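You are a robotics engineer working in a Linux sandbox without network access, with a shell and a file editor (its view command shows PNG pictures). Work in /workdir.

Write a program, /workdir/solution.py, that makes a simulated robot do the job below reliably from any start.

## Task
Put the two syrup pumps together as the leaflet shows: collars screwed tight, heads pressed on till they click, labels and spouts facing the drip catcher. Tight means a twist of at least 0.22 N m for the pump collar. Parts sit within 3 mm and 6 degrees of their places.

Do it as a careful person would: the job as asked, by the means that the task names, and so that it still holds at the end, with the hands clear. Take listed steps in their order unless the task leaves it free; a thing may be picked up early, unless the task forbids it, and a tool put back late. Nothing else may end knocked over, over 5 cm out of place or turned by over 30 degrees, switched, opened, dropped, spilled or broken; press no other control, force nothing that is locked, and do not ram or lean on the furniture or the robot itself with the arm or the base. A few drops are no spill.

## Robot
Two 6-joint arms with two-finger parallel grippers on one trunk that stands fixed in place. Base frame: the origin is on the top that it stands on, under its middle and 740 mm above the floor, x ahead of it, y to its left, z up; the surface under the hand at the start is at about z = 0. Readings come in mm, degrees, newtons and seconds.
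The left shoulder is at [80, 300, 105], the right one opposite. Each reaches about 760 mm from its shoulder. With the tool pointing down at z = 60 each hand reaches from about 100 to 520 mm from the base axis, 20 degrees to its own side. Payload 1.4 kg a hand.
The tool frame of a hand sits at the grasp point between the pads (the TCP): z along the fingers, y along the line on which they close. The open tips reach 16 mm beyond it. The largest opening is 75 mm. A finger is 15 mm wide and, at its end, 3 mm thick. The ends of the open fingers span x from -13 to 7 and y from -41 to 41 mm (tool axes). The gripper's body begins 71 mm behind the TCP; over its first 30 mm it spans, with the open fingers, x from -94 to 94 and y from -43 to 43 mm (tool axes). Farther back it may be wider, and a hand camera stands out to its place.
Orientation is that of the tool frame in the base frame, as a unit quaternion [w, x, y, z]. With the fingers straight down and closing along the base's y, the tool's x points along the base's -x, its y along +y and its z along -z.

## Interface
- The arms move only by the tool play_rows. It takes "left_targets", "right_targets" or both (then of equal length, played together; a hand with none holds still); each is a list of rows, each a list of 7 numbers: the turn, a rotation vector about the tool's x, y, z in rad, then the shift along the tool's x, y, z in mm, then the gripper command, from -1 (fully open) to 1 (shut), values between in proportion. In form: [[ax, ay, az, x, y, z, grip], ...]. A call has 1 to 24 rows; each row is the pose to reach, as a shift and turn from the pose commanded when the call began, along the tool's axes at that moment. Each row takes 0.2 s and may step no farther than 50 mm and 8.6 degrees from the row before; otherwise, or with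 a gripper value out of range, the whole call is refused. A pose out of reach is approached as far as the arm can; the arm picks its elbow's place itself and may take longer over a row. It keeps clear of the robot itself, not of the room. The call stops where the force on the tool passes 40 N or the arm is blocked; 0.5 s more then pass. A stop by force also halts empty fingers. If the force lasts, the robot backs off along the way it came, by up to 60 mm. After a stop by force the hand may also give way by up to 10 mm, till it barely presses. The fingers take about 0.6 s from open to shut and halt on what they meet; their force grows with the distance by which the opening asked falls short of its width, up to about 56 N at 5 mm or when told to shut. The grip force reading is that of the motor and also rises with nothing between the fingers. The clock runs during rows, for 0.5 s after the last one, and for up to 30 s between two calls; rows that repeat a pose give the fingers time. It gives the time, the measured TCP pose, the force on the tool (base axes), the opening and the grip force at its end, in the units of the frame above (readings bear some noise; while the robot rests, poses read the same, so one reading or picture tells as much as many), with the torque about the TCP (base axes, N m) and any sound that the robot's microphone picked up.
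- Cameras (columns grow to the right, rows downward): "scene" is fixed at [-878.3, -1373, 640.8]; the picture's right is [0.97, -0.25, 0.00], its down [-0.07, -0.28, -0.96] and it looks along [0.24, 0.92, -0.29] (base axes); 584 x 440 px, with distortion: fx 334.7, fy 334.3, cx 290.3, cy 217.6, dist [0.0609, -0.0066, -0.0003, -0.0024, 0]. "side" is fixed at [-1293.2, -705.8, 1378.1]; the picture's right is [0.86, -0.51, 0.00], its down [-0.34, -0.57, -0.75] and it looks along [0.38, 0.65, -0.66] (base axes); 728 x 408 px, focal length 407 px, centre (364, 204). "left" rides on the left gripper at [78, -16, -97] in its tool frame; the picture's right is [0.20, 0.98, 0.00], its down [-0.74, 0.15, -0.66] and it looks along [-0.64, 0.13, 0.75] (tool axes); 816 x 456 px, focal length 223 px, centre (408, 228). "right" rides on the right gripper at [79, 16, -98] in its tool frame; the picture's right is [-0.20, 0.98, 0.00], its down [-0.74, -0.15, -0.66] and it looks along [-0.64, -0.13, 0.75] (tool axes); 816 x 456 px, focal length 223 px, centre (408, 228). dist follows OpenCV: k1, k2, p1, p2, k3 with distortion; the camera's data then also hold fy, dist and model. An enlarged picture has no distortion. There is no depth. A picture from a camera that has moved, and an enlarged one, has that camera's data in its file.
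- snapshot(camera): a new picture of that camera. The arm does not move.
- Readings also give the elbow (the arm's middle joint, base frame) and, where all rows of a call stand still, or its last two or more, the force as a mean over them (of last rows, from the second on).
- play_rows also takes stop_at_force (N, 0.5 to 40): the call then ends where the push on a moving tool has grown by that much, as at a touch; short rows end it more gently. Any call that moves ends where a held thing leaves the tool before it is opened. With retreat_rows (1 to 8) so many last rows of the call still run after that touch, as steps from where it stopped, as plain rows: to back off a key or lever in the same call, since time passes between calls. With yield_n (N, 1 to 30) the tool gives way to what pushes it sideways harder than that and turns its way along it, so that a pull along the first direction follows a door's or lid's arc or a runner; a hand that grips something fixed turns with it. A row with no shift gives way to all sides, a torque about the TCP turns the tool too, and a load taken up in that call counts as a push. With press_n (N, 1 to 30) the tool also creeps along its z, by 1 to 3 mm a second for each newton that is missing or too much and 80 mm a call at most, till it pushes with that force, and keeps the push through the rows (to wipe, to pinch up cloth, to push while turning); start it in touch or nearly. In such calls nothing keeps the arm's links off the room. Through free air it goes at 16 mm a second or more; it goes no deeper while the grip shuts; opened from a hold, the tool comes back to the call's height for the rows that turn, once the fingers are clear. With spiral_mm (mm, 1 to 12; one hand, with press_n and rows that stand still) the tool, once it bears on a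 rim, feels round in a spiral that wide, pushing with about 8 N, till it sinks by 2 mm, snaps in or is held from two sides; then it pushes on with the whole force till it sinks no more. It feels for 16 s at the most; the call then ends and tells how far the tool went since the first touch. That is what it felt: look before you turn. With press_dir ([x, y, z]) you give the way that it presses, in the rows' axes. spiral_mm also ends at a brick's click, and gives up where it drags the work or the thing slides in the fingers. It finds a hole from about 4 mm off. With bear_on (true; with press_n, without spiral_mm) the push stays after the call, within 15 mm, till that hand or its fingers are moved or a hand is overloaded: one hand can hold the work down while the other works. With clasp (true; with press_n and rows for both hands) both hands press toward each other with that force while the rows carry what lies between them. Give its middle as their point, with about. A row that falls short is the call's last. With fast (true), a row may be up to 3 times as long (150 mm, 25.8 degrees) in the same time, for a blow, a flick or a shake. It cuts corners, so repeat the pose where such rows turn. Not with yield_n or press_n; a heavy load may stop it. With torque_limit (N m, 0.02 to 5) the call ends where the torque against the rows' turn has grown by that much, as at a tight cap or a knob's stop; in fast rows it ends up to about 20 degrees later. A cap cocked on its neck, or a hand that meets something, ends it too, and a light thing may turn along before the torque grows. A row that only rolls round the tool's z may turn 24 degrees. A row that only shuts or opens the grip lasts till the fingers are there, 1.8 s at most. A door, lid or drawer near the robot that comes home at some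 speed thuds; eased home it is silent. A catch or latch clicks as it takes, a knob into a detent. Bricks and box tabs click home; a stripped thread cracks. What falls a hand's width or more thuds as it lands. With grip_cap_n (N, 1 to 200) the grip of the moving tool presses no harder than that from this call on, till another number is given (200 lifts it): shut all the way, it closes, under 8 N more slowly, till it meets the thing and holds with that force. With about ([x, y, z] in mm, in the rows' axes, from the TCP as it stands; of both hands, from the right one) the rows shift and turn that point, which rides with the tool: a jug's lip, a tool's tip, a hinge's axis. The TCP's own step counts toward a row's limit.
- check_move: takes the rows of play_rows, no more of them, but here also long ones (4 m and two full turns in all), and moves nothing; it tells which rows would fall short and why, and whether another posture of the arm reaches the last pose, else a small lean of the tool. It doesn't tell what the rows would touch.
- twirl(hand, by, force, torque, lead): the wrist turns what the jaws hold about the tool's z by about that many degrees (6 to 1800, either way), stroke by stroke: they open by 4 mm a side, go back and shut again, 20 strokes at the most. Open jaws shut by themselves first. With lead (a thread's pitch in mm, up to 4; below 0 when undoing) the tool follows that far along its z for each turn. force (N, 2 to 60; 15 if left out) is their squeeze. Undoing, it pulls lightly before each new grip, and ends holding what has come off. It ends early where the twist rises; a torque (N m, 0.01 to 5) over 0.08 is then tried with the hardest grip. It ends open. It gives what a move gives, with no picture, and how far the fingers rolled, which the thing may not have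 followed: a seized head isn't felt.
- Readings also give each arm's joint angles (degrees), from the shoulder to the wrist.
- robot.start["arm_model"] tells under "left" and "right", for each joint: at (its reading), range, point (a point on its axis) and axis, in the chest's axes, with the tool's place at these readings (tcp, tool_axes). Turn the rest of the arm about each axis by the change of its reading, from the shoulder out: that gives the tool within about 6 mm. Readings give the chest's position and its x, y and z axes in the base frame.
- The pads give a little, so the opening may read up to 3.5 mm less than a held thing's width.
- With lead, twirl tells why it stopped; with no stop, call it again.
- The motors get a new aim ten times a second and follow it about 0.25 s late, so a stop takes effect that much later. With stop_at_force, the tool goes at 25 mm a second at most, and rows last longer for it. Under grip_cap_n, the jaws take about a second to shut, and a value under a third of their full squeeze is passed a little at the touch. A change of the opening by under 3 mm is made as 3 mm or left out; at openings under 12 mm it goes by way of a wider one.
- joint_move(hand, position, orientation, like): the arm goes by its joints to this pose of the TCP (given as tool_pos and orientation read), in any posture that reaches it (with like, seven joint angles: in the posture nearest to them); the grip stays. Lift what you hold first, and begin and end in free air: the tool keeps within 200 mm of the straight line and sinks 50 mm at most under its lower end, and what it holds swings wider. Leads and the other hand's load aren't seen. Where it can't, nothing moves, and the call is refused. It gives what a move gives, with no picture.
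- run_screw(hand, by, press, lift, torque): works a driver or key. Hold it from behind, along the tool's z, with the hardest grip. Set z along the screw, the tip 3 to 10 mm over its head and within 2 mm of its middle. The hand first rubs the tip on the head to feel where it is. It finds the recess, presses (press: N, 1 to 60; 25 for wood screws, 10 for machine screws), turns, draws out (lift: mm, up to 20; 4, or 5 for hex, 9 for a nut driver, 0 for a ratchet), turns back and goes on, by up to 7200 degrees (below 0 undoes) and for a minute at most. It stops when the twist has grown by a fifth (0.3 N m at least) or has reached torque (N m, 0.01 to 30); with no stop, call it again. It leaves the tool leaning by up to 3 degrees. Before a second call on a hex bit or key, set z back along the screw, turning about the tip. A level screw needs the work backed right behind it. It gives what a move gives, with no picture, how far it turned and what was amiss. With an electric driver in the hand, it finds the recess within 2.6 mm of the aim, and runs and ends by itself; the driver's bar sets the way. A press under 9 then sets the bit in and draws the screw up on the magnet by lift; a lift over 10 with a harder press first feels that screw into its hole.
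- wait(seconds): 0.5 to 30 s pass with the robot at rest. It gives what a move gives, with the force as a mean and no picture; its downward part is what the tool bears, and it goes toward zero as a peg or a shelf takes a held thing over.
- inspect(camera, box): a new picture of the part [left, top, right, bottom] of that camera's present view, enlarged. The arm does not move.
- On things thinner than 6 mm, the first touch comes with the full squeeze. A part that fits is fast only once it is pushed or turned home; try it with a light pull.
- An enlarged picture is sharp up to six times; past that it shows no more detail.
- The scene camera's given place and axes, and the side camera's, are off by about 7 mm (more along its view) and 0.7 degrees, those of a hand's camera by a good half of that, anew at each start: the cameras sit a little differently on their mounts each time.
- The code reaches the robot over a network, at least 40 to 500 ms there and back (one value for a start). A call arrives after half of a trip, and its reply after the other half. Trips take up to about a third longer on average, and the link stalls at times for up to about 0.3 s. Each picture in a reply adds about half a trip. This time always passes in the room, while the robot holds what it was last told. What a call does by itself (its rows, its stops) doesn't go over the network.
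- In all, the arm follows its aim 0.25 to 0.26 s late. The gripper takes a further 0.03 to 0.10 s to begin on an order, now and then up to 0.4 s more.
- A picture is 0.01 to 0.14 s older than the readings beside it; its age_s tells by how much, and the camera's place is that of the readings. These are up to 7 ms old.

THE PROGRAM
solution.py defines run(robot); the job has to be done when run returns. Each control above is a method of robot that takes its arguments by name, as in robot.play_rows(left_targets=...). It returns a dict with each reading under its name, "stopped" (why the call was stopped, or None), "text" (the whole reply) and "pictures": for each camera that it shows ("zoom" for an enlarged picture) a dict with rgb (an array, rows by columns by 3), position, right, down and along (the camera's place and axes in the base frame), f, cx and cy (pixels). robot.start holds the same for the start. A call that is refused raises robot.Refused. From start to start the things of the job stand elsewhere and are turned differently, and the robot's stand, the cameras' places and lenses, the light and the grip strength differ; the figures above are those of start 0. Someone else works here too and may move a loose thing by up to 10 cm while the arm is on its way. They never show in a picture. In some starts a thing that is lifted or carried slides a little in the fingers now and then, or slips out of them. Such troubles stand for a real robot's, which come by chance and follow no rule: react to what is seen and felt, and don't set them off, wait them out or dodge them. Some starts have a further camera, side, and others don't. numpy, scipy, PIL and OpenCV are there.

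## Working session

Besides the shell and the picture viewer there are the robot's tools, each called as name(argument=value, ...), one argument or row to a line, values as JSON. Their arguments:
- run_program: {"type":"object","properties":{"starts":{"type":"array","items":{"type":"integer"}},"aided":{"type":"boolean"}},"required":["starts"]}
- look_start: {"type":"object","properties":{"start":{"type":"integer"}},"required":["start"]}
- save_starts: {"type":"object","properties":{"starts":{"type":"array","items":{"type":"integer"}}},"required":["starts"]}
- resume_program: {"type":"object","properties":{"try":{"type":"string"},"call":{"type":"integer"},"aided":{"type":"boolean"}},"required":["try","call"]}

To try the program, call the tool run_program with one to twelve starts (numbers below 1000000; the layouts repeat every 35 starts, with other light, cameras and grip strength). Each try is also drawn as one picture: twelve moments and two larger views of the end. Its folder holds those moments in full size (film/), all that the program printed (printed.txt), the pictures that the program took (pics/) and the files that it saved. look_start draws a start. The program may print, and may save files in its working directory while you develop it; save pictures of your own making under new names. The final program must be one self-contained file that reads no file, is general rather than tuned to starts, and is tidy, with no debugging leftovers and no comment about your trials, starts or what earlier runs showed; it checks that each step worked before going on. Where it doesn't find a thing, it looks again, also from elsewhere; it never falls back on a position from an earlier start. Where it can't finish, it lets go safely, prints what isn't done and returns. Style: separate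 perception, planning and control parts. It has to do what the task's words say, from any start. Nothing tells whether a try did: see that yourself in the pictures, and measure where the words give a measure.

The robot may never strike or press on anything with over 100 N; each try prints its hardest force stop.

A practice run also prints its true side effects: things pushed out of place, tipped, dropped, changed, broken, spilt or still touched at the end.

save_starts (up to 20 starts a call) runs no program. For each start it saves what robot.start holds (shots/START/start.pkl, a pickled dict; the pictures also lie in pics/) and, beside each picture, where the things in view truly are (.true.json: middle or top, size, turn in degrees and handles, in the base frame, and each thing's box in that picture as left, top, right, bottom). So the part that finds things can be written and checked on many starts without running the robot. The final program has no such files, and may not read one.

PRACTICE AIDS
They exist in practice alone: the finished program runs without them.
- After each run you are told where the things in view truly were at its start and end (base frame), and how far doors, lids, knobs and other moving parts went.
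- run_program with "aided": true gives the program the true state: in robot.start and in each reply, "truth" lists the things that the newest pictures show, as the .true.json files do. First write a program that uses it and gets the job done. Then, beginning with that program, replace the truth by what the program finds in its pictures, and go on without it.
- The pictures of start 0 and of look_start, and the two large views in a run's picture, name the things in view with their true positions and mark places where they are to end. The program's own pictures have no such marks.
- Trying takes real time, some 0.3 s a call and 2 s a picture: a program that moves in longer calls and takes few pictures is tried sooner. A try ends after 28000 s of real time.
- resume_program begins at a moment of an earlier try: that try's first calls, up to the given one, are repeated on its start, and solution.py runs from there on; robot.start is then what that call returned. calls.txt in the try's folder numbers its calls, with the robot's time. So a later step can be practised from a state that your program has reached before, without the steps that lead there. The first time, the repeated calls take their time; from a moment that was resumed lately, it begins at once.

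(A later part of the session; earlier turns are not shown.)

```bash
cd /workdir && sed -n 1601,2120p solution.py
```

```text
        tool = self.model.tool(start)
        path = self.postures(blend(tool, moved(tool, way), np.linspace(0, 1, 16)))
        smooth = np.abs(np.diff(path, axis=0)).max() < 12
        return path if smooth and self._rule(start[None], PATH_MARGIN, 0.0)(path).all() else None

    def route(self, start, goal):
        """Postures that lead clear of everything from start to goal, or None."""
        ends = np.array([start, goal])
        heights = (CARRY_HEIGHT, CARRY_HEIGHT) if self.load else (CRUISE_HEIGHT, 60.0)
        for margin, height, count in zip((PATH_MARGIN, PATH_MARGIN, 8.0), (*heights, 0.0), (120, 300, 900)):
            allowed, stops = self._rule(ends, margin, height), self._stops(start, goal, count)
            path = self._search(ends, allowed)
            if path is None:
                path = self._search(np.vstack([ends, stops[allowed(stops)]]), allowed)
            if path is not None:
                return path
        return None


# ======================================================================================
# Planning: grasps, ways to a part's place, and places to look from
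# ======================================================================================

PAD = np.array([-3.0, 0.0, 8.0])
SPARE_OPENING, APPROACH, LIFT, SHOVE_GAP, REGRASP_COST = 16.0, 55.0, 25.0, 14.0, 3.0
EASY_SPOT = np.array([350.0, 0.0, 0.0])
ALL_ROUND, ALL_TILTS = range(0, 360, 15), range(-180, 180, 10)


@dataclass(frozen=True, eq=False)
class Hold:
    """A place where the pads may close on a part, given in a frame on that part.

    The pads' middle is at least at height, and the fingertips reach down to lowest at most. The hand
    comes from any of the turns about the frame's z, tilted from that axis by any of the tilts.
    """
    width: float
    height: float
    lowest: float
    turns: tuple = ALL_ROUND
    tilts: tuple = ALL_TILTS
    offsets: tuple = (0,)
    cost: float = 0.0
    for_fitting: bool = True
    frame: np.ndarray = field(default_factory=pose)


JAR_HOLDS = [Hold(56, 98, 0, (0, 90, 180, 270), range(-30, 100, 10)),
             Hold(32.2, 0, 121, tilts=range(-30, 100, 10), cost=1.2),
             Hold(56, 72, 0, (0, 90, 180, 270), range(40, 140, 10), cost=0.3, for_fitting=False)]
HOLDS = {
    "catcher": [Hold(53.2, 8, 3.5, (0, 180), range(-30, 50, 10), (-20, 0, 20)),
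                Hold(53.2, 8, 3.5, (0, 180), range(-30, 50, 10), (-40, 40), cost=0.5),
                Hold(53.2, 8, 3.5, (0, 180), range(-60, 60, 10), (-62, 62), cost=2.0, for_fitting=False)],
    "brown jar": JAR_HOLDS,
    "honey jar": JAR_HOLDS,
    "barrel": [Hold(32.4, 119.5, 0, tilts=range(-180, 180, 5), offsets=(0, -4)),
               *(Hold(22, height, 0, offsets=(0, -4), cost=1.0, for_fitting=False) for height in (68, 80, 95))],
    "spring": [Hold(14, 0, 14, offsets=(0, -3)), Hold(14, 0, 14, offsets=(-6,), cost=1.5)],
    "plunger": [Hold(8, 0, 50, offsets=(0, -3)), Hold(8, 0, 50, offsets=(-6,), cost=1.5),
                Hold(15.8, 10, 0, offsets=(0, -3), cost=1.0, for_fitting=False)],
    "collar": [Hold(42, 16, 10)],
    "head": [Hold(28, 20, 11, range(0, 360, 10)),
             Hold(18, 4, 0, cost=1.0, for_fitting=False),
             Hold(7.1, 35, 0, tilts=range(40, 140, 10), offsets=(0, -4), cost=1.5, for_fitting=False, frame=SPOUT.frame)],
}


@dataclass(frozen=True, eq=False)
class Grasp:
    """A tool pose in a part's frame. Grasps of one family differ only by the part's symmetry."""
    pose: np.ndarray
    hold: Hold
    family: int = 0
    cost: float = 0.0


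def grasp_pose(height, azimuth, tilt, offset=0.0):
    """The tool pose that puts the pads' middle on a point of a part's x-z plane."""
    return pose(turn(2, azimuth)) @ shift(offset, 0, height) @ pose(turn(1, -np.asarray(tilt)) @ TOOL_DOWN) @ shift(*-PAD)


def tip_depth(tilt):
    """How far the fingertips reach below the pads' middle."""
    return 10 * abs(np.sin(np.radians(tilt))) + 8 * np.cos(np.radians(tilt))


def symmetry(kind):
    """The turn about its z after which a part serves alike; 0 if any turn will do."""
    return 360 if kind in JARS else LOOKS[kind].period


def alike_grasps(kind, grasp):
    return [replace(grasp, pose=pose(turn(2, angle)) @ grasp.pose) for angle in np.arange(0, 360, symmetry(kind) or 7.5)]


@lru_cache(maxsize=None)
def grasps_of(kind):
    """All grasps of a kind in which the hand touches the part with its pads alone."""
    period, families, grasps = symmetry(kind), {}, []
    for hold in HOLDS[kind]:
        shut, room = hand_points(round(hold.width + 1))
        wide = hand_points(round(hold.width + SPARE_OPENING))[0]
        points = np.vstack([shut] + [wide - (0, 0, back) for back in (0, 12, 24)])
        for azimuth, tilt, offset in itertools.product(hold.turns, hold.tilts, hold.offsets):
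            frame = hold.frame @ grasp_pose(max(hold.height, hold.lowest + tip_depth(tilt)), azimuth, tilt, offset)
            if (SHAPES[kind].distance(apply(frame, points)) - np.tile(room, 4) * (points[:, 2] < -70)).min() > -0.3:
                family = families.setdefault((hold, tilt, offset, period and azimuth % period), len(families))
                grasps.append(Grasp(frame, hold, family, hold.cost + abs(offset) / 100))
    return grasps


@dataclass
class Place:
    """Where a part is to rest.

    It is brought down from rise above that and let go at drop above it, by jaws that open by spare.
    """
    pose: np.ndarray
    drop: float = 0.0
    rise: float = LIFT
    final: bool = False
    spare: float = SPARE_OPENING


@dataclass
class Move:
    """One carrying of a part: with which hand and grasp, and to which place.

    If that place is in mid-air, onward is the move with which the other hand takes over.
    """
    hand: str
    grasp: Grasp
    place: Place
    onward: "Move" = None


def lift_to_free(scene, thing):
    """How far a thing has to be lifted straight up to be out of whatever it is in."""
    for lift in np.arange(LIFT, 180, 10):
        lifted = Body(thing.shape, moved(thing.pose, UP * (lift - 8)))
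        if all(max(overlap(lifted, other), overlap(other, lifted)) < 0.5 for other in scene.others(thing)):
            break
    return lift


def posture_cost(hand, joints):
    """How unwelcome postures are: near a joint's end, stretched, in the wrist's dead point or loose at the shoulder."""
    slack = 1 - ramp(np.abs(gravity_torques(hand, np.nan_to_num(joints))[..., 1]), 0.6, 1.5)
    return (3 * (1 - ramp(joint_margin(joints), 2, 14)) ** 2 + 2 * (1 - ramp(joints[..., 2], 24, 50)) ** 2
            + 3 * ramp(np.abs(joints[..., 4] - 90), 50, 88) ** 2 + 0.5 * slack)


def crowding_cost(space, joints):
    """How unwelcome postures (N, stations, 6) are for their nearness to things and to the table."""
    least, lowest = (values.reshape(joints.shape[:2]).min(1) for values in space.survey(joints.reshape(-1, 6), 12.0))
    cost = 4 * (1 - ramp(least, 0, 12)) ** 2 + 7 * (1 - ramp(lowest, -2, 4)) ** 2
    return np.where((least > 0.8) & (lowest > -2), cost, np.inf)


def station_costs(space, stations):
    """How unwelcome sequences (N, stations) of tool poses are; infinite where one can't be followed."""
    joints, costs = space.postures(stations), np.full(len(stations), np.inf)
    smooth = np.abs(joints - joints[:, :1]).max((1, 2)) < 50
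    if smooth.any():
        costs[smooth] = posture_cost(space.model.hand, joints[smooth]).max(1) + crowding_cost(space, joints[smooth])
    return costs


def dislike(hand, grasps, shunned):
    """For grasp poses: an added cost for being like those of some moves that went wrong."""
    gaps = [norm(difference(grasps, move.grasp.pose)) for move in shunned if move.hand == hand]
    return sum(4 * np.exp(-(gap / 30) ** 2) for gap in gaps)


def hidden_from(eyes, point, occluders):
    """Which eyes can't see a point."""
    probes = point + (eyes[:, None] - point) * np.linspace(0.1, 1, 24)[:, None]
    near = [other for other in occluders if norm(other.middle - point) < other.shape.radius + 300]
    return np.any([np.zeros(len(eyes), bool)] + [other.distance(probes).min(1) < 1 for other in near], 0)


def can_share(shape, giving, taking):
    """Whether the hand of one move can see and grip a part while the hand of another holds it."""
    bodies = [Body(HAND_CAMERA, giving.grasp.pose)] + [
        body for spare in (0, SPARE_OPENING) for body in hand_bodies(giving.grasp.pose, giving.grasp.hold.width + spare)]
    points, room = hand_points(round(taking.grasp.hold.width + SPARE_OPENING))
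    stations = [taking.grasp.pose @ shift(z=-back) for back in (0, APPROACH / 2, APPROACH)]
    eyes = (np.array(stations) @ CAMERA_MOUNT[taking.hand])[:, :3, 3]
    return (all((body.distance(apply(station, points)) - 3 * room).min() > 6 for station in stations for body in bodies)
            and not hidden_from(eyes, shape.middle, bodies).any())


class Planner:
    """Chooses how to bring one thing to its place, by way of free spots on the table or the other hand if need be."""

    def __init__(self, scene, models, thing, grasps=None):
        self.scene, self.models, self.thing = scene, models, thing
        self.grasps, self.obstacles = grasps or grasps_of(thing.kind), scene.obstacles(thing)
        self.frames = np.array([grasp.pose for grasp in self.grasps])
        self.families = np.array([grasp.family for grasp in self.grasps])
        self.widths = np.array([grasp.hold.width for grasp in self.grasps])

    def costs(self, place, hand, slant=0.27):
        """For each grasp: the cost of gripping, or letting go of, the thing at a place.

        The line on which the jaws close may be off the level by an angle whose sine is slant.
        """
        tools = moved(place.pose @ self.frames, (0, 0, place.drop))
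        stations = np.stack([tools, tools @ shift(z=-APPROACH / 2), tools @ shift(z=-APPROACH),
                             moved(tools, (0, 0, place.rise - place.drop))], 1)
        usable = (np.abs(tools[:, 2, 1]) < slant) & (tools[:, 2, 2] < 0.3) & (joint_margin(joint_angles(hand, tools)) > -3)
        usable &= [grasp.hold.for_fitting or not place.final for grasp in self.grasps]
        costs = np.full(len(tools), np.inf)
        for width in np.unique(self.widths[usable]):
            space = Space(self.models[hand], self.obstacles, width + place.spare, floor=-99.0)
            index = np.flatnonzero(usable & (self.widths == width))
            costs[index] = station_costs(space, stations[index])
        index = np.flatnonzero(np.isfinite(costs))
        if not place.final:
            eyes = (stations[index, 2] @ CAMERA_MOUNT[hand])[:, :3, 3]
            occluders = [other for other in self.scene.others(self.thing) if other.kind != "drainer"]
            costs[index] += 2.0 * hidden_from(eyes, apply(place.pose, self.thing.shape.middle), occluders)
        return costs + 3 * np.abs(tools[:, 2, 1]) + 0.4 * (1 + tools[:, 2, 2])

    def _options(self, place, shunned=()):
        """For each hand and family: the least cost at a place, and the grasp that has it."""
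        least = np.full((2, self.families.max() + 1), np.inf)
        which = np.zeros(least.shape, int)
        for row, hand in enumerate(HANDS):
            costs = self.costs(place, hand) + [grasp.cost / 2 for grasp in self.grasps] + dislike(hand, self.frames, shunned)
            for index in np.argsort(-costs):
                least[row, self.families[index]], which[row, self.families[index]] = costs[index], index
        return least, which

    def free_spots(self, any_way_up=False):
        """Resting places for the thing with room around them, in no order."""
        kind, (low, high) = self.thing.kind, self.scene.extent
        for _ in range(3000):
            tilt = RANDOM.choice(LOOKS[kind].tilts) if any_way_up else LOOKS[kind].tilts[0]
            body = Body(self.thing.shape, resting(kind, tilt, *RANDOM.uniform(low, high), RANDOM.uniform(0, 360)))
            if all(other.distance(body.points[::4]).min() > 24 for other in self.obstacles
                   if norm(other.middle - body.middle) < other.shape.radius + body.shape.radius + 24):
                yield Place(body.pose)

    def remoteness(self, spot):
        """How far a spot is from the thing; being near the table's border counts as being far."""
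        return norm((spot.pose - self.thing.pose)[:2, 3]) + 5 * norm(self.scene.way_in(spot.pose))

    def best_tool(self, place, hand):
        """Of the planner's grasps, the tool pose that suits a place best, or None."""
        costs = np.minimum(self.costs(place, hand), 5 + self.costs(replace(place, drop=place.drop + 4), hand, 0.42))
        return place.pose @ self.frames[np.argmin(costs)] if np.isfinite(costs).any() else None

    def _move(self, start, end, place):
        total = start[0] + end[0]
        row, family = np.unravel_index(np.argmin(total), total.shape)
        taken, left = self.grasps[start[1][row, family]], self.grasps[end[1][row, family]]
        return total.min(), Move(HANDS[row], taken, replace(place, pose=place.pose @ left.pose @ inverse(taken.pose)))

    def _start(self, lift):
        sunk = min(self.thing.points[:, 2].min(), 0.0)
        return Place(moved(self.thing.pose, UP * -sunk), rise=lift)

    def _meeting(self, giving, taking):
        """The cost and the pose of the best place in mid-air for the hands of two moves to meet."""
        frames = pose(Rotation.random(3000, RANDOM).as_matrix(), RANDOM.uniform((150, -160, 150), (460, 160, 400), (3000, 3)))
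        for move in (giving, taking):
            frames = frames[joint_margin(joint_angles(move.hand, frames @ move.grasp.pose)) > 10]
        frames = frames[:30]
        if not len(frames):
            return np.inf, None
        costs, postures = frames[:, 2, 3] / 300, []
        for move in (giving, taking):
            space = Space(self.models[move.hand], self.obstacles, move.grasp.hold.width + SPARE_OPENING)
            stations = np.stack([frames @ move.grasp.pose @ shift(z=-back) for back in (0, APPROACH)], 1)
            postures.append(space.postures(stations))
            costs += np.where(space.clearance(postures[-1]).min(1) > PATH_MARGIN, station_costs(space, stations), np.inf)
        for k in np.argsort(costs)[:np.isfinite(costs).sum()]:
            giver = link_bodies(giving.hand, postures[0][k, 0])
            if Space(self.models[taking.hand], giver, FULL_OPENING).clearance(postures[1][k]).min() > PATH_MARGIN:
                return costs[k], frames[k]
        return np.inf, None

    def _passing(self, shunned, places):
        """The cost and the move of the best way to one of some places on which the thing passes from hand to hand."""
        start, ways = self._start(lift_to_free(self.scene, self.thing)), []
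        extra = np.array([grasp.cost for grasp in self.grasps])
        firsts = {hand: self.costs(start, hand) + extra + dislike(hand, self.frames, shunned) for hand in HANDS}
        for place in places:
            for taker, least in zip(HANDS, self._options(place)[0]):
                totals = firsts[OTHER[taker]][:, None] + least[self.families]
                pairs = np.argwhere(np.isfinite(totals) & (self.frames[:, :3, 2] @ self.frames[:, :3, 2].T < 0.2))
                order = np.argsort(totals[tuple(pairs.T)] + RANDOM.uniform(0, 4, len(pairs)))
                for first, second in pairs[order[:250]]:
                    giving, taking = Move(OTHER[taker], self.grasps[first], start), Move(taker, self.grasps[second], place)
                    if can_share(self.thing.shape, giving, taking):
                        cost, frame = self._meeting(giving, taking)
                        if np.isfinite(cost):
                            move = replace(giving, place=Place(frame, rise=0.0), onward=taking)
                            ways.append((cost + totals[first, second], move))
            if ways:
                break
        return min(ways, key=lambda way: way[0], default=(np.inf, None))

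    def nudge(self, goal, shunned):
        """The best move that shifts the thing to a nearby pose without lifting it, or None."""
        end = Place(goal, rise=0.0, final=True)
        cost, move = self._move(self._options(self._start(0.0), shunned), self._options(end), end)
        return move if np.isfinite(cost) else None

    def can_reach(self, place):
        return np.isfinite(self._options(place)[0]).any()

    def next_move(self, goal, shunned):
        """The first move of the cheapest way to the goal, or None. The like of shunned moves is avoided.

        A jar whose label hasn't been seen is first put on a free spot, and so is a thing that no way leads on from.
        """
        start, end = self._options(self._start(lift_to_free(self.scene, self.thing)), shunned), self._options(goal)
        if np.isinf(start[0]).all():
            return None
        is_jar, stops = self.thing.kind in JARS, []
        best = (np.inf, None) if is_jar and not self.thing.label_known else self._move(start, end, goal)
        for count, spot in enumerate(self.free_spots()):
            if count == 25 and np.isinf(best[0]) and not is_jar:
                best = self._passing(shunned, [goal] + [stop[1].place for stop in stops if np.isfinite(stop[3])][:4])
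                if best[1]:
                    break
            if best[0] < start[0].min() + end[0].min() + REGRASP_COST + count / 12 or count > 120:
                break
            options = self._options(spot)
            (before, move), after = self._move(start, options, spot), (options[0] + end[0]).min()
            before += self.remoteness(spot) / 500
            ways = [(before + after + REGRASP_COST, move)]
            for other_before, other_move, other_options, other_after in stops:
                between = (options[0] + other_options[0]).min() + 2 * REGRASP_COST
                ways += [(before + between + other_after, move), (other_before + between + after, other_move)]
            best = min([best] + ways, key=lambda way: way[0])
            stops.append((before, move, options, after))
        if np.isinf(best[0]):
            spots = itertools.islice(self.free_spots(self.thing.is_tumbled), 60)
            best = min([best] + [self._move(start, self._options(spot), spot) for spot in spots], key=lambda way: way[0])
        return best[1] if np.isfinite(best[0]) else None

    def freeing_push(self):
        """For a thing that can't be gripped where it is: the frame along whose y to push it, and how far; or None."""
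        thing, options = self.thing, []
        points, frame = thing.points[::3], self._start(LIFT).pose
        centre = np.append(points[:, :2].mean(0), max(points[:, 2].min(), 0) + 3.5)
        for heading, length in itertools.product(range(0, 360, 20), (30, 70)):
            ahead = turn(2, heading)[:, 1]
            swept = points + np.linspace(0, length, 8)[:, None, None] * ahead
            room = np.min([other.distance(swept).min(1) for other in self.obstacles], 0)
            if room.min() > min(room[0] - 1, 8):
                behind = centre - np.arange(150)[:, None] * ahead
                near = np.min([thing.distance(behind + UP * rise) for rise in (0, 8, 16)], 0) < SHOVE_GAP
                way = upright(*behind[np.flatnonzero(near).max(initial=0)], heading)
                cost = min(self._options(Place(moved(frame, ahead * length)))[0].min(), 20)
                options.append((cost + norm(centre + ahead * length - EASY_SPOT) / 200, way, length))
        for _, way, length in sorted(options, key=lambda option: option[0]):
            if best_shove(self.scene, self.models, thing, way, length + SHOVE_GAP):
                return way, length
        return None

    def can_carry(self, move):
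        """Whether there is a way from where the thing rests to the place of a move."""
        space = Space(self.models[move.hand], self.obstacles, move.grasp.hold.width,
                      Body(self.thing.shape, inverse(move.grasp.pose)), keep_level=self.thing.is_standing_jar)
        ends = np.array([moved(self.thing.pose, UP * lift_to_free(self.scene, self.thing)),
                         moved(move.place.pose, UP * move.place.rise)])
        joints = space.model.motor_angles(ends @ move.grasp.pose)
        return np.isfinite(joints).all() and space.route(*joints) is not None


def best_stroke(models, obstacles, collar, shunned):
    """For turning a collar clockwise: a move with the first grasp, and the angle that it can sweep from there."""
    hold, azimuths, options = HOLDS["collar"][0], np.arange(0, 360, 6), []
    for hand, tilt in itertools.product(HANDS, range(-20, 80, 10)):
        grasps = grasp_pose(max(hold.height, hold.lowest + tip_depth(tilt)), azimuths, tilt)
        tools = collar.pose @ grasps
        space = Space(models[hand], obstacles, hold.width + SPARE_OPENING)
        costs = station_costs(space, np.stack([tools, tools @ shift(z=-APPROACH)], 1)) + dislike(hand, grasps, shunned)
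        joints = space.postures(tools)
        for first in np.flatnonzero(np.isfinite(costs)):
            for count in range(3, 24):
                swept = (first - np.arange(count + 1)) % len(azimuths)
                if not np.abs(np.diff(joints[swept], axis=0)).max() < 20:
                    break
                options.append((costs[swept].max() + 40 / count, hand, grasps[first], 6.0 * count))
    cost, hand, grasp, angle = min(options, key=lambda option: option[0], default=(np.inf, None, None, None))
    return (Move(hand, Grasp(grasp, hold), Place(collar.pose)), angle) if np.isfinite(cost) else None


def best_shove(scene, models, thing, start, length):
    """For pushing a thing along the y of a frame with the shut fingertips: the hand and its first tool pose."""
    tools = np.array([start @ grasp_pose(tip_depth(tilt), azimuth, tilt)
                      for azimuth in ALL_ROUND for tilt in range(-30, 70, 10)])
    before = np.stack([tools, tools @ shift(z=-APPROACH), moved(tools, (0, 0, LIFT))], 1)
    pushing = np.stack([tools, moved(tools, start[:3, 1] * length)], 1)
    costs = np.array([station_costs(Space(models[hand], scene.obstacles(), 0.0), before)
                      + station_costs(Space(models[hand], scene.obstacles(thing), 0.0), pushing) for hand in HANDS])
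    costs += 0.8 * (1 + tools[:, 2, 2]) + 2 * (1 - np.abs(tools[:, :3, 1] @ start[:3, 1]))
    row, index = np.unravel_index(np.argmin(costs), costs.shape)
    return (HANDS[row], tools[index]) if np.isfinite(costs[row, index]) else None


def viewpoints(space, start, point, occluders, facing=None, distance=200.0, elevations=(20, 70)):
    """Postures from which the camera shows a point, the most convenient first.

    facing is a level direction from the point toward the camera, if that matters.
    """
    count, hand = 1500, space.model.hand
    azimuth = RANDOM.uniform(0, 360, count) if facing is None else (
        np.degrees(np.arctan2(facing[1], facing[0])) + RANDOM.uniform(-60, 60, count))
    sight = (turn(2, azimuth) @ turn(1, -90 - RANDOM.uniform(*elevations, count)) @ turn(2, RANDOM.uniform(0, 360, count)))
    off_middle = turn(1, RANDOM.uniform(-25, 25, count)) @ turn(0, -RANDOM.uniform(14, 26, count))
    cameras = pose(sight @ off_middle, point - sight[..., 2] * distance * RANDOM.uniform(0.85, 1.3, (count, 1)))
    joints = space.postures(cameras @ inverse(space.model.mount()))
    keep = np.flatnonzero(np.isfinite(joints).all(1))
    keep = keep[~hidden_from(cameras[keep, :3, 3], point, occluders)]
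    keep = keep[space.clearance(joints[keep]) > 20]
    costs = posture_cost(hand, joints[keep]) + np.abs(joints[keep] - start).max(1) / 80
    if facing is not None:
        costs += 4 * (1 + unit(sight[keep, :2, 2]) @ facing[:2])
    return [(costs[k], joints[keep[k]]) for k in np.argsort(costs)[:6]]


# ======================================================================================
# Control: moving an arm and taking pictures
# ======================================================================================


class Setback(Exception):
    """A step didn't go as planned; the text says how."""


class Unreachable(Setback):
    """A motion wasn't begun, for want of a way to its end."""


class HeldUp(Setback):
    """A motion was ended on its way."""


class Mislaid(Setback):
    """A thing isn't where it was taken to be."""

    def __init__(self, thing, text):
        super().__init__(text)
        self.thing = thing


class Arm:
    """One arm: its latest readings, what it holds, and motions given as true poses of the tool.

    aim is the pose last commanded. The joints are soft, so fine motions command them a little
    beyond their goal (lead), and how far they stay behind their aim tells how hard they press.
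    load is the pose of the held thing in the tool frame, twist the torque on the tool about the vertical.
    """

    def __init__(self, robot, model):
        self.robot, self.model, self.hand = robot, model, model.hand
        self.grip, self.play, self.joints, self.lead = -1.0, 0.0, None, np.zeros(6)
        self.held, self.load, self.hold, self.clicked = None, None, None, False
        self._read(robot.start)
        self.aim = self.reading

    def _read(self, reply, passed=()):
        w, x, y, z = reply[f"{self.hand}_orientation"]
        self.reading = pose(Rotation.from_quat([x, y, z, w]).as_matrix(), reply[f"{self.hand}_tool_pos"])
        before, self.joints = self.joints, joint_angles(self.hand, self.reading)
        if not np.isfinite(self.joints).all():
            self.joints = np.delete(reply[f"{self.hand}_joint angles"], 2)
        if before is not None:
            for swing in np.diff([before[0], *passed, self.joints[0]]):
                self.play = float(np.clip(self.play - swing / 0.12, -1, 1))
        self.opening, self.twist = reply[f"{self.hand}_opening"], reply[f"{self.hand}_wrist_torque"][2]
        self.clicked |= any(sound in str(reply.get("heard")) for sound in ("click", "snap"))
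        if self.held:
            self.held.pose = self.tool @ self.load

    @property
    def tool(self):
        return self.model.tool(self.joints, self.play)

    @property
    def eye(self):
        return apply(self.tool, self.model.mount()[:3, 3])

    def is_at(self, joints):
        return np.abs(self.joints - joints).max() < 5

    def bodies(self):
        return arm_bodies(self.hand, self.joints, self.tool, self.opening)

    def force(self):
        """The force at the pads that best explains how far the joints stay behind their aim."""
        lag = np.nan_to_num(joint_angles(self.hand, self.aim) - self.joints)
        give = levers(self.hand, self.joints, PAD)[:, :3] / JOINT_STIFFNESS[:, None]
        return np.linalg.lstsq(give / JOINT_STICKING[:, None], lag / JOINT_STICKING, rcond=None)[0]

    def _call(self, control, **arguments):
        try:
            return control(**arguments)
        except self.robot.Refused as refusal:
            raise Setback(f"the robot refused a call: {refusal}") from refusal

    def _play(self, readings, **options):
        """Plays one call through tool poses as the motors read them."""
        steps = inverse(self.aim) @ readings
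        rows = np.column_stack([np.radians(rotation_vector(steps[:, :3, :3])), steps[:, :3, 3],
                                np.full(len(steps), self.grip)])
        reply = self._call(self.robot.play_rows, **{f"{self.hand}_targets": rows.tolist()}, **options)
        swings = joint_angles(self.hand, readings)[:, 0]
        self._read(reply, [] if reply["stopped"] else swings[np.abs(swings - swings[-1]) > 0.5])
        short = "out of reach" in reply["text"] and norm(difference(readings[-1], self.reading) * (3, 3, 3, 1, 1, 1)) > 6
        self.aim = self.reading if reply["stopped"] or short else readings[-1]
        if self.held and (self.opening < self.hold.width - 6 or "left the tool" in (reply["stopped"] or "")):
            thing, self.held = self.held, None
```

```bash
cd /workdir && sed -n 2121,2620p solution.py
```

```text
            raise Mislaid(thing, f"the {thing.kind} slipped out of the fingers")
        if reply["stopped"] or short:
            raise HeldUp(f"the {self.hand} arm was held up: {reply['stopped'] or 'a pose was out of reach'}")

    def _trace(self, path, step, rest=1):
        """Commands the postures of a path, in rows of at most step mm, and rests for some rows."""
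        poses = np.concatenate([self.aim[None], tool_pose(self.hand, np.asarray(path))])
        gaps = difference(poses[1:], poses[:-1])
        effort = np.maximum(norm(gaps[:, :3]) / min(step / 2, 7.8), norm(gaps[:, 3:]) / step) + 1e-6
        effort = np.concatenate([[0], np.cumsum(effort)])
        marks = np.linspace(0, effort[-1], int(effort[-1]) + 2)[1:]
        index = np.clip(np.searchsorted(effort, marks) - 1, 0, len(gaps) - 1)
        rows = [blend(poses[k], poses[k + 1], (mark - effort[k]) / (effort[k + 1] - effort[k]))
                for k, mark in zip(index, marks)]
        for part in np.array_split(np.array(rows + rows[-1:] * rest), (len(rows) + rest - 1) // 24 + 1):
            self._play(part)

    def follow(self, path):
        """Travels through free air along a path of postures, and backs off along it if it is held up."""
        self.lead = np.zeros(6)
        try:
            self._trace(path[1:], 22.0 if self.held else 36.0, rest=2)
        except HeldUp:
            reached = np.argmin(norm((path - self.joints) * JOINT_WEIGHTS))
            self._trace(path[reached::-1][:12], 15.0)
            raise

    def _postures(self, tools):
        path = self.model.motor_angles(tools, self.play)
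        if joint_margin(path).min() < -0.5:
            raise Unreachable(f"the {self.hand} arm can't reach the pose")
        return path

    def through(self, tools, step=12.0, force=(0.0, 0.0, 0.0), point=PAD):
        """Moves through poses, and leans on the joints so that they exert a force at a point of the tool."""
        leaning = levers(self.hand, self.joints, point)[:, :3] @ force / JOINT_STIFFNESS
        self._trace(self._postures(tools) + self.lead + leaning, step, rest=2)

    def line(self, tool, step=12.0):
        self.through(blend(self.tool, tool, np.linspace(0, 1, 7)[1:]), step)

    def steer(self, tool, gain=0.7):
        """Adds to the lead what the tool falls short of a pose."""
        self.lead = np.clip(self.lead + gain * (self._postures(tool) - self._postures(self.tool)), -2.5, 2.5)

    def level_with(self, tool):
        """A pose moved to the tool's present height."""
        return moved(tool, (0, 0, self.tool[2, 3] - tool[2, 3]))

    def miss(self, tool, point=PAD):
        """How far a point of the tool, and what is near it, is from where a pose would put it."""
        error = difference(tool @ shift(*point), self.tool @ shift(*point))
        return np.hypot(norm(error[3:]), np.radians(norm(error[:3])) * 30)

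    def settle(self, tool, tolerance=1.0, point=PAD):
        """Brings the tool, in free air, as near to a pose as the joints' friction allows."""
        if self.miss(tool) > 3:
            self.line(tool)
        for _ in range(5):
            if self.miss(tool, point) < tolerance:
                break
            self.steer(tool)
            self.through(tool[None])

    def lower(self, tool, push=3.0, steered=np.inf, step=3.0, point=PAD):
        """Lowers the tool to a pose below it, or till a push doesn't get it further; returns the height still to go.

        It is steered sideways as long as it is higher than steered above that pose.
        """
        asked = left = self.tool[2, 3] - tool[2, 3]
        pushing = 0.0
        while left > 0.4 and pushing <= push:
            if left > steered and not pushing:
                self.steer(self.level_with(tool))
            asked = left - 2.5 if pushing else max(asked - min(step, max(left, 1.5)), left - step - 2.5)
            self.through(moved(tool, (0, 0, asked))[None], 8.0, (0, 0, -pushing), point)
            before, left = left, self.tool[2, 3] - tool[2, 3]
            pushing = pushing + 1.5 if before - left < 0.9 and left - asked > 1.5 else max(pushing - 1.5, 0.0)
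        return left

    def wiggle(self, radius=4.0):
        """Circles and rocks the tool a little, while it goes on pressing."""
        angles = np.linspace(0, 4 * np.pi, 17)[1:]
        sizes = radius * np.sin(angles / 4)[:, None] ** 0.5
        offsets = np.zeros((len(angles), 6))
        offsets[:, 2:5] = np.column_stack([0.4 * np.sin(1.5 * angles), np.cos(angles), np.sin(angles)])
        aims = np.array([displaced(self.aim, self.aim[:3, 3], offset) for offset in offsets * np.nan_to_num(sizes)])
        self._play(np.concatenate([aims, [self.aim] * 2]))

    def relax(self):
        """Takes back whatever the arm presses with."""
        self.lead = np.zeros(6)
        self._trace(self.joints[None], 8.0)

    def open(self, opening):
        self.grip, self.held = max(1 - 2 * opening / FULL_OPENING, -1.0), None
        self._play(self.aim[None])

    def shut(self, force):
        self.grip = 1.0
        self._play(self.aim[None], grip_cap_n=force)

    def view(self, box=None):
        """A picture of the hand camera: the whole of it, or a box enlarged."""
        if box is None:
            picture = self._call(self.robot.snapshot, camera=self.hand)["pictures"][self.hand]
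        else:
            picture = self._call(self.robot.inspect, camera=self.hand, box=box.tolist())["pictures"]["zoom"]
        axes = np.column_stack([picture["right"], picture["down"], picture["along"]])
        camera = pose(Rotation.from_matrix(axes).as_matrix(), picture["position"])
        joints = joint_angles(self.hand, camera @ inverse(CAMERA_MOUNT[self.hand]))
        return View(self.hand, np.ascontiguousarray(picture["rgb"], np.uint8), picture["f"],
                    np.array([picture["cx"], picture["cy"]]) - 0.5, joints, self.play, self.opening,
                    self.model.camera(joints, self.play), self.model.mount())


# ======================================================================================
# Control: both arms among the things
# ======================================================================================

SURVEY_POSTURES = np.array([[20, -25, 127, 35, 37, 86], [16, -9, 110, 59, 50, 110], [-6, 23, 29, 79, 112, 111],
                            [-81, 3, 98, 76, 48, 109], [-54, -20, 87, 77, 101, -101], [3, -11, 109, 79, 133, -101],
                            [53, -2, 94, 75, 134, -96], [19, -11, 112, 73, 135, -102]], float)
UNSEEN = Body(Shape([box((420, 900), span(900), (0, 285))]), shift())
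UNSURE = Shape([lathe((-220, 130), (0, 130))])


class Rig:
    """The two arms and the scene: travelling clear of things, and measuring where things are."""

    def __init__(self, robot):
        self.calibration, self.scene = Calibration(), Scene()
        self.models = self.calibration.models
        self.arms = {hand: Arm(robot, self.models[hand]) for hand in HANDS}

    def space(self, arm):
        other = self.arms[OTHER[arm.hand]]
        obstacles = self.scene.obstacles(arm.held) + ([] if other.is_at(PARKED) else other.bodies())
        if not self.scene.things:
            return Space(arm.model, obstacles + [UNSEEN], arm.opening, floor=CRUISE_HEIGHT)
        if arm.held is None:
            return Space(arm.model, obstacles, arm.opening)
        return Space(arm.model, obstacles, arm.opening, Body(arm.held.shape, arm.load), keep_level=arm.held.is_standing_jar)

    def travel(self, arm, joints):
        path = self.space(arm).route(arm.joints, joints) if np.isfinite(joints).all() else None
        if path is None:
            raise Unreachable(f"there is no clear way for the {arm.hand} arm")
        arm.follow(path)

    def travel_to(self, arm, tool):
        self.travel(arm, arm.model.motor_angles(tool))

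    def withdraw(self, arm):
        """Takes an empty hand straight back, or up where that leads clearer of things."""
        space, start = self.space(arm), arm.tool
        ways = np.array([blend(start, moved(start @ shift(z=-back * APPROACH), UP * up * APPROACH), np.linspace(0.1, 1, 8))
                         for back, up in ((1, 0), (0.7, 0.7), (0, 1), (0.5, 0), (0, 0.5))])
        room = space.clearance(space.postures(ways))
        if space.clearance(arm.joints[None])[0] < PATH_MARGIN and room.min(1).max() > -20:
            arm.line(ways[np.argmax(room.min(1) + 0.1 * room.mean(1) + (3, 0, 0, 0, 0)), -1])

    def park(self, arm):
        if not arm.is_at(PARKED):
            self.travel(arm, PARKED)

    def free_arm(self, hand):
        """The arm of a hand, once the other one is out of its way, unless that is holding something out to it."""
        if not self.arms[OTHER[hand]].held:
            self.park(self.arms[OTHER[hand]])
        return self.arms[hand]

    def view(self, arm, box=None):
        view = arm.view(box)
        view.robot = ROBOT_BASE + link_bodies(arm.hand, arm.joints) + self.arms[OTHER[arm.hand]].bodies()
        return view

    def close_up(self, arm, points, pad):
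        """An enlarged picture of some points with room around them, as far as the camera has them in view."""
        local = apply(inverse(arm.tool @ arm.model.mount()), points)
        depth = np.maximum(local[:, 2:], 20.0)
        pixels, room = local[:, :2] / depth * WIDE_FOCAL + WIDE_SIZE / 2, pad / depth * WIDE_FOCAL
        low, high = (np.clip(side, 0, WIDE_SIZE) for side in ((pixels - room).min(0), (pixels + room).max(0)))
        size = WIDE_SIZE * max(((high - low) / WIDE_SIZE).max(), 1 / 6)
        corner = np.clip((low + high - size) / 2, 0, WIDE_SIZE - size)
        return self.view(arm, np.round([*corner, *corner + size]).astype(int))

    def look_at(self, point, occluders, **wishes):
        """Brings a hand's camera to where it shows a point; returns that arm, or None."""
        options = [(cost + arm.is_at(PARKED) / 2, arm.hand, joints) for arm in self.arms.values()
                   for cost, joints in viewpoints(self.space(arm), arm.joints, point, occluders, **wishes)]
        for _, hand, joints in sorted(options, key=lambda option: option[0])[:4]:
            with suppress(Setback):
                self.travel(self.free_arm(hand), joints)
                return self.arms[hand]
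        return None

    def look_around(self, spot, count):
        """Wide views of a spot on the table, from some sides."""
        views = []
        for azimuth in RANDOM.uniform(0, 360) + np.linspace(0, 360, count, endpoint=False):
            arm = self.look_at(np.append(spot, 10.0), self.scene.of("leaflet"), facing=turn(2, azimuth)[:, 0],
                               distance=290.0, elevations=(50, 80))
            views += [self.view(arm)] if arm else []
        return views

    def sweep(self):
        """Wide views of the whole table, from both hands."""
        views = []
        for hand in HANDS:
            arm = self.free_arm(hand) if self.scene.things else self.arms[hand]
            for posture in SURVEY_POSTURES:
                if not self.scene.things or self.space(arm).clearance(posture[None])[0] > PATH_MARGIN:
                    with suppress(Setback):
                        self.travel(arm, posture)
                        views.append(self.view(arm))
            self.park(arm)
        return views

    def survey(self):
        """Looks over the table with both hands, calibrates the arms by it and finds the things."""
        for hand, arm in self.arms.items():
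            arm.line(pose(turn(1, -25) @ TOOL_DOWN, (340, 300 * SIDE[hand], 235)), 30.0)
        views, kinds = self.sweep(), list(LOOKS)
        for view in views:
            self.calibration.add(view)
        self.calibration.solve()
        self.scene.take_stock(kinds[:3], views)
        self.scene.take_stock(kinds[3:6], views)
        for hand in HANDS:
            self.calibration.lower(hand, self.scene.table_level([view for view in views if view.hand == hand]))
        for thing in self.scene.things:
            thing.pose = moved(thing.pose, (0, 0, -thing.pose[2, 3]))
        self.scene.take_stock(kinds[1:], views)
        self.scene.map_the_rest(views)
        for jar in self.scene.of(*JARS):
            self.scene.face_label(jar, views)

    def _find_anew(self, views, area):
        """Brings an area up to date by wide views; a part that they seem to show has to bear a closer look."""
        self.scene.update(views, area)
        for rounds_left in reversed(range(4)):
            phantoms = [thing for thing in self.scene.things if thing.unproven and not self.confirm(thing, 4.0).shown]
            for thing in phantoms:
                self.scene.disbelieve(thing)
            if phantoms and rounds_left:
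                self.scene.take_stock(HOLDS, views, area, any_way_up=True)

    def search_around(self, lost):
        """Looks for a thing around its last place, and for whatever else has moved there; a fitted one goes with the stand."""
        spot, assembled = lost.middle[:2], lost.fitted or lost.kind == "stand"
        top = max([JAR_TOP] + [thing.bounds[1][2] for thing in self.scene.things if thing.fitted and assembled])
        self.scene.unsure = [Body(UNSURE, shift(*spot, top))]
        if not lost.fitted:
            self.scene.forget(lost)
        views = self.look_around(spot, 4)
        self._find_anew(views, np.clip(spot + [[-200], [200]], *WORK_AREA))

    def search_everywhere(self, count):
        """Looks over the whole table again, and from near by at some spots of it."""
        views = self.sweep()
        for y in np.linspace(*self.scene.extent[:, 1], count):
            views += self.look_around(RANDOM.uniform((150, y - 80), (500, y + 80)), 2)
        self._find_anew(views, WORK_AREA)
        self.scene.map_the_rest(views)

    def read_label(self, jar):
        """Looks at the sides of a standing jar till it is clear which one has the label."""
        views = []
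        for _ in range(6):
            votes = label_votes(jar, views, self.scene.others(jar))
            for side in np.argsort(np.minimum(votes[:, 0], 1.5) - 2 * np.minimum(votes[:, 1], 1)):
                frame = jar.pose @ pose(turn(2, 90 * side))
                arm = self.look_at(apply(frame, LABEL[:4].mean(0)), self.scene.things, facing=-frame[:3, 1],
                                   elevations=(10, 55))
                if arm:
                    views.append(self.view(arm))
                    break
            if self.scene.face_label(jar, views):
                break

    def measure(self, arm, thing, spread=3.0, height=2.0, lean=None):
        """Measures a resting thing anew, near where it is taken to be; returns the fit that a close-up gives."""
        views, fits = [self.close_up(arm, thing.points, 6 + 2 * spread)], []
        lean = lean or (2.0 if thing.kind in ("barrel", "plunger") or thing.is_tumbled else 0.4)
        other, occluders = self.arms[OTHER[arm.hand]], self.scene.others(thing)
        if other.held is thing:
            height, lean, occluders = spread, spread, occluders + other.bodies()
        for looseness in (1, 2.5):
            motions = loose_freedom(thing, spread * looseness, height * looseness ** 0.5, lean * looseness)
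            fits.append(fit_pose(thing, motions, views, occluders))
            if fits[0].support > GOOD_SUPPORT:
                break
        if thing.kind == "collar" and not thing.fitted:
            overturned = Body(thing.shape, thing.pose @ pose(turn(0, 180), UP * COLLAR_TOP))
            rival = fit_pose(overturned, motions, views, occluders)
            fits += [rival] * all(rival.support > fit.support + 0.06 for fit in fits)
        fit = likeliest(thing, fits, views[0], occluders, 1 + lean)
        if fit.shown:
            self.scene.move(thing, fit.pose)
            thing.unproven = False
        return fit

    def confirm(self, thing, *wishes):
        """Measures a resting thing with a camera that is near it, else from elsewhere; returns the best fit."""
        top = np.append(thing.middle[:2], thing.bounds[1][2] + 2)
        fits = [self.measure(arm, thing, *wishes) for arm in self.arms.values() if norm(arm.eye - top) < 220]
        for azimuth in RANDOM.uniform(0, 360) + np.array([0, 180]):
            if not any(fit.shown for fit in fits):
                arm = self.look_at(top, self.scene.others(thing), facing=turn(2, azimuth)[:, 0], distance=170.0)
                fits += [self.measure(arm, thing, *wishes)] if arm else []
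        return max(fits, key=lambda fit: (fit.shown, fit.telling, fit.support), default=Fit(thing.pose, 0.0, 0))

    def measure_held(self, arm):
        """Measures how the held thing sits between the fingers; it may have turned or slid down in them."""
        thing, fits = arm.held, []
        views = [self.close_up(arm, thing.points, 12.0)]
        for looseness, slid in ((1.0, 0), (3.0, 0), (2.5, 8), (2.5, 16), (2.5, 24), (2.5, 32), (7.0, 0)):
            motions = held_freedom(arm.tool, looseness)
            guess = Body(thing.shape, moved(thing.pose, UP * -slid))
            fits.append(fit_pose(guess, motions, views, self.scene.others(thing), apply(arm.tool, PAD)))
            if fits[-1].shown and fits[-1].support > HELD_SUPPORT:
                break
        fit = likeliest(thing, fits, views[0], self.scene.others(thing), 5.0)
        if fit.shown:
            thing.pose, arm.load = fit.pose, inverse(arm.tool) @ fit.pose


# ======================================================================================
# Control: picking, placing and pushing
# ======================================================================================

SQUEEZE = {"catcher": 25, "brown jar": 40, "honey jar": 40, "barrel": 25, "spring": 12, "plunger": 25, "collar": 45, "head": 35}


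def grip(arm, thing, tool, hold):
    """Goes straight to a tool pose and shuts the fingers on a thing."""
    arm.line(tool, 8.0)
    arm.settle(tool)
    arm.shut(SQUEEZE[thing.kind])
    if not -4.5 < arm.opening - hold.width < 2.5:
        raise Mislaid(thing, f"the fingers missed the {thing.kind}")


def release(arm, spare=SPARE_OPENING):
    arm.relax()
    arm.open(arm.opening + 2 + spare)


def require_at(thing, planned, seen):
    """Gives up a grasp unless the thing was seen, and about as it lay when the grasp was planned."""
    if not seen:
        raise Mislaid(thing, f"the {thing.kind} isn't where it was")
    if norm(thing.middle - planned.middle) > 14 or thing.pose[:3, 2] @ planned.pose[:3, 2] < 0:
        raise Setback(f"the {thing.kind} lies otherwise than planned for")


def approach(rig, thing, move):
    """Brings the open hand of a move near a thing, and measures the thing on the way; returns the arm."""
    arm, planned = rig.free_arm(move.hand), replace(thing)
    arm.open(move.grasp.hold.width + SPARE_OPENING)
    rig.travel_to(arm, thing.pose @ move.grasp.pose @ shift(z=-APPROACH))
    fit, vouched = rig.measure(arm, thing), thing.fitted or thing.refound or rig.arms[OTHER[arm.hand]].held is thing
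    require_at(thing, planned, fit.shown if vouched else fit.clear)
    arm.settle(thing.pose @ move.grasp.pose @ shift(z=-APPROACH / 2), 1.5)
    require_at(thing, planned, not rig.measure(arm, thing, 1.0, 1.0).refuted)
    return arm


def take(rig, thing, move):
    """Takes hold of a thing with the grasp of a move, which centres it between the pads; returns the arm."""
    arm = approach(rig, thing, move)
    grip(arm, thing, thing.pose @ move.grasp.pose, move.grasp.hold)
    load = inverse(arm.tool) @ thing.pose
    arm.held, arm.hold, arm.load = thing, move.grasp.hold, shift(y=-apply(load @ move.grasp.pose, PAD)[1]) @ load
    thing.refound = False
    return arm


def lift(rig, arm):
    """Lifts the held thing free, and further by as much as it slides down in the fingers."""
    start, rise = arm.held.middle[2], lift_to_free(rig.scene, arm.held)
    arm.line(moved(arm.tool, UP * rise), 8.0)
    rig.measure_held(arm)
    lacking = start + rise - arm.held.middle[2]
    if lacking > 10:
        with suppress(Unreachable):
            arm.line(moved(arm.tool, UP * lacking), 8.0)
        rig.measure_held(arm)


def draw_in(rig, arm):
    """Takes the held thing away from the table's border while it is still low, as far as there is room."""
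    space, inward = rig.space(arm), rig.scene.way_in(shift(*arm.held.middle))
    for share, rise, veer in itertools.product((1.0, 0.6), (10, 35), (0, 35, -35)):
        way = share * turn(2, veer) @ inward
        path = space.straight(arm.joints, way + UP * rise) if norm(way) > 30 else None
        if path is not None:
            return arm.follow(path)


def hand_over(rig, giver, move):
    """Holds the held thing out to the other hand, which takes it; returns that hand's arm."""
    rig.travel_to(giver, move.place.pose @ move.grasp.pose)
    rig.measure_held(giver)
    taker = take(rig, giver.held, move.onward)
    giver.held = None
    giver.open(giver.opening + SPARE_OPENING)
    giver.line(giver.tool @ shift(z=-APPROACH))
    rig.measure_held(taker)
    rig.park(giver)
    return taker


def carry(rig, arm, place):
    """Brings the held thing over a place; returns the pose that the thing is to have there."""
    thing = arm.held
    grasps = alike_grasps(thing.kind, Grasp(inverse(arm.load), arm.hold))
    tool = Planner(rig.scene, rig.models, thing, grasps).best_tool(place, arm.hand)
    if tool is None:
        raise Unreachable(f"the {thing.kind} can't be put down as it is held")
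    rig.travel_to(arm, moved(tool, UP * place.rise))
    return tool @ arm.load


def set_down(rig, arm, place):
    """Puts the held thing on the table."""
    thing, goal = arm.held, carry(rig, arm, place)
    rig.measure_held(arm)
    arm.settle(moved(goal, UP * 10) @ inverse(arm.load), 1.5)
    arm.lower(moved(goal, UP * -8) @ inverse(arm.load), 1.5, steered=12)
    release(arm)
    thing.pose = goal
    rig.withdraw(arm)
    if not rig.confirm(thing).shown:
        raise Mislaid(thing, f"the {thing.kind} didn't stay where it was put")


def put_aside(rig, arm):
    """Puts the held thing on the nearest free spot that suits the way it is held, else down where it is."""
    thing = arm.held
    planner = Planner(rig.scene, rig.models, thing)
    arm.relax()
    with suppress(Unreachable):
        lift(rig, arm)
    for any_way_up in (False, True):
        for spot in sorted(itertools.islice(planner.free_spots(any_way_up), 120), key=planner.remoteness):
            with suppress(Unreachable):
                return set_down(rig, arm, spot)
    with suppress(Unreachable):
        arm.lower(moved(arm.tool, UP * -thing.points[:, 2].min()), 1.5, step=6.0)
    release(arm)
    raise Mislaid(thing, f"there was no good place to put the {thing.kind} down")


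def shove(rig, thing, landmark, way, length, press=0.0):
    """Pushes a thing with the shut fingertips, or drags it as they press down on it.

    way is the frame, on a landmark thing, along whose y they go.
    """
    plan = best_shove(rig.scene, rig.models, thing, landmark.pose @ way, length)
    if plan is None:
        raise Unreachable(f"there is no room to push the {thing.kind}")
    arm, local_tool = rig.free_arm(plan[0]), inverse(landmark.pose) @ plan[1]
    arm.open(FULL_OPENING)
    rig.travel_to(arm, plan[1] @ shift(z=-APPROACH))
    fit = rig.measure(arm, landmark)
    if fit.telling and not fit.shown:
        raise Mislaid(landmark, f"the {landmark.kind} isn't where it was")
    arm.shut(10)
    tool, ahead = landmark.pose @ local_tool, unit((landmark.pose @ way)[:3, 1] * (1, 1, 0))
    arm.line(moved(tool, UP * LIFT))
    if arm.lower(tool, steered=0, step=5.0) > 3:
        raise Setback(f"the fingers don't get down beside the {thing.kind}")
    for gone in np.arange(0 if press else 3, length + 9, 3):
        arm.through(moved(tool, ahead * gone)[None], force=(0, 0, -press))
        if (arm.tool - tool)[:3, 3] @ ahead > length or arm.force() @ ahead > 4:
            break
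    arm.relax()
    arm.line(moved(arm.tool, -8 * ahead) @ shift(z=-APPROACH))
    arm.open(FULL_OPENING)


def push_free(rig, thing):
    """Pushes a thing that is too far off or hemmed in toward where it can be gripped."""
    if not rig.confirm(thing).shown:
        raise Mislaid(thing, f"the {thing.kind} isn't where it was")
    push = Planner(rig.scene, rig.models, thing).freeing_push()
    if push is None:
        raise Setback(f"there is no way to bring the {thing.kind} to its place")
    way, length = push
    shove(rig, thing, thing, inverse(thing.pose) @ way, length + SHOVE_GAP / 2)
    thing.pose = moved(thing.pose, way[:3, 1] * length)
    if not rig.confirm(thing, 5.0).shown:
        raise Mislaid(thing, f"the {thing.kind} didn't go where it was pushed")


def choose_move(rig, thing, goal, shunned):
    """The next move toward a goal, or None. It is added to the shunned ones, in case it goes wrong."""
    planner = Planner(rig.scene, rig.models, thing)
```

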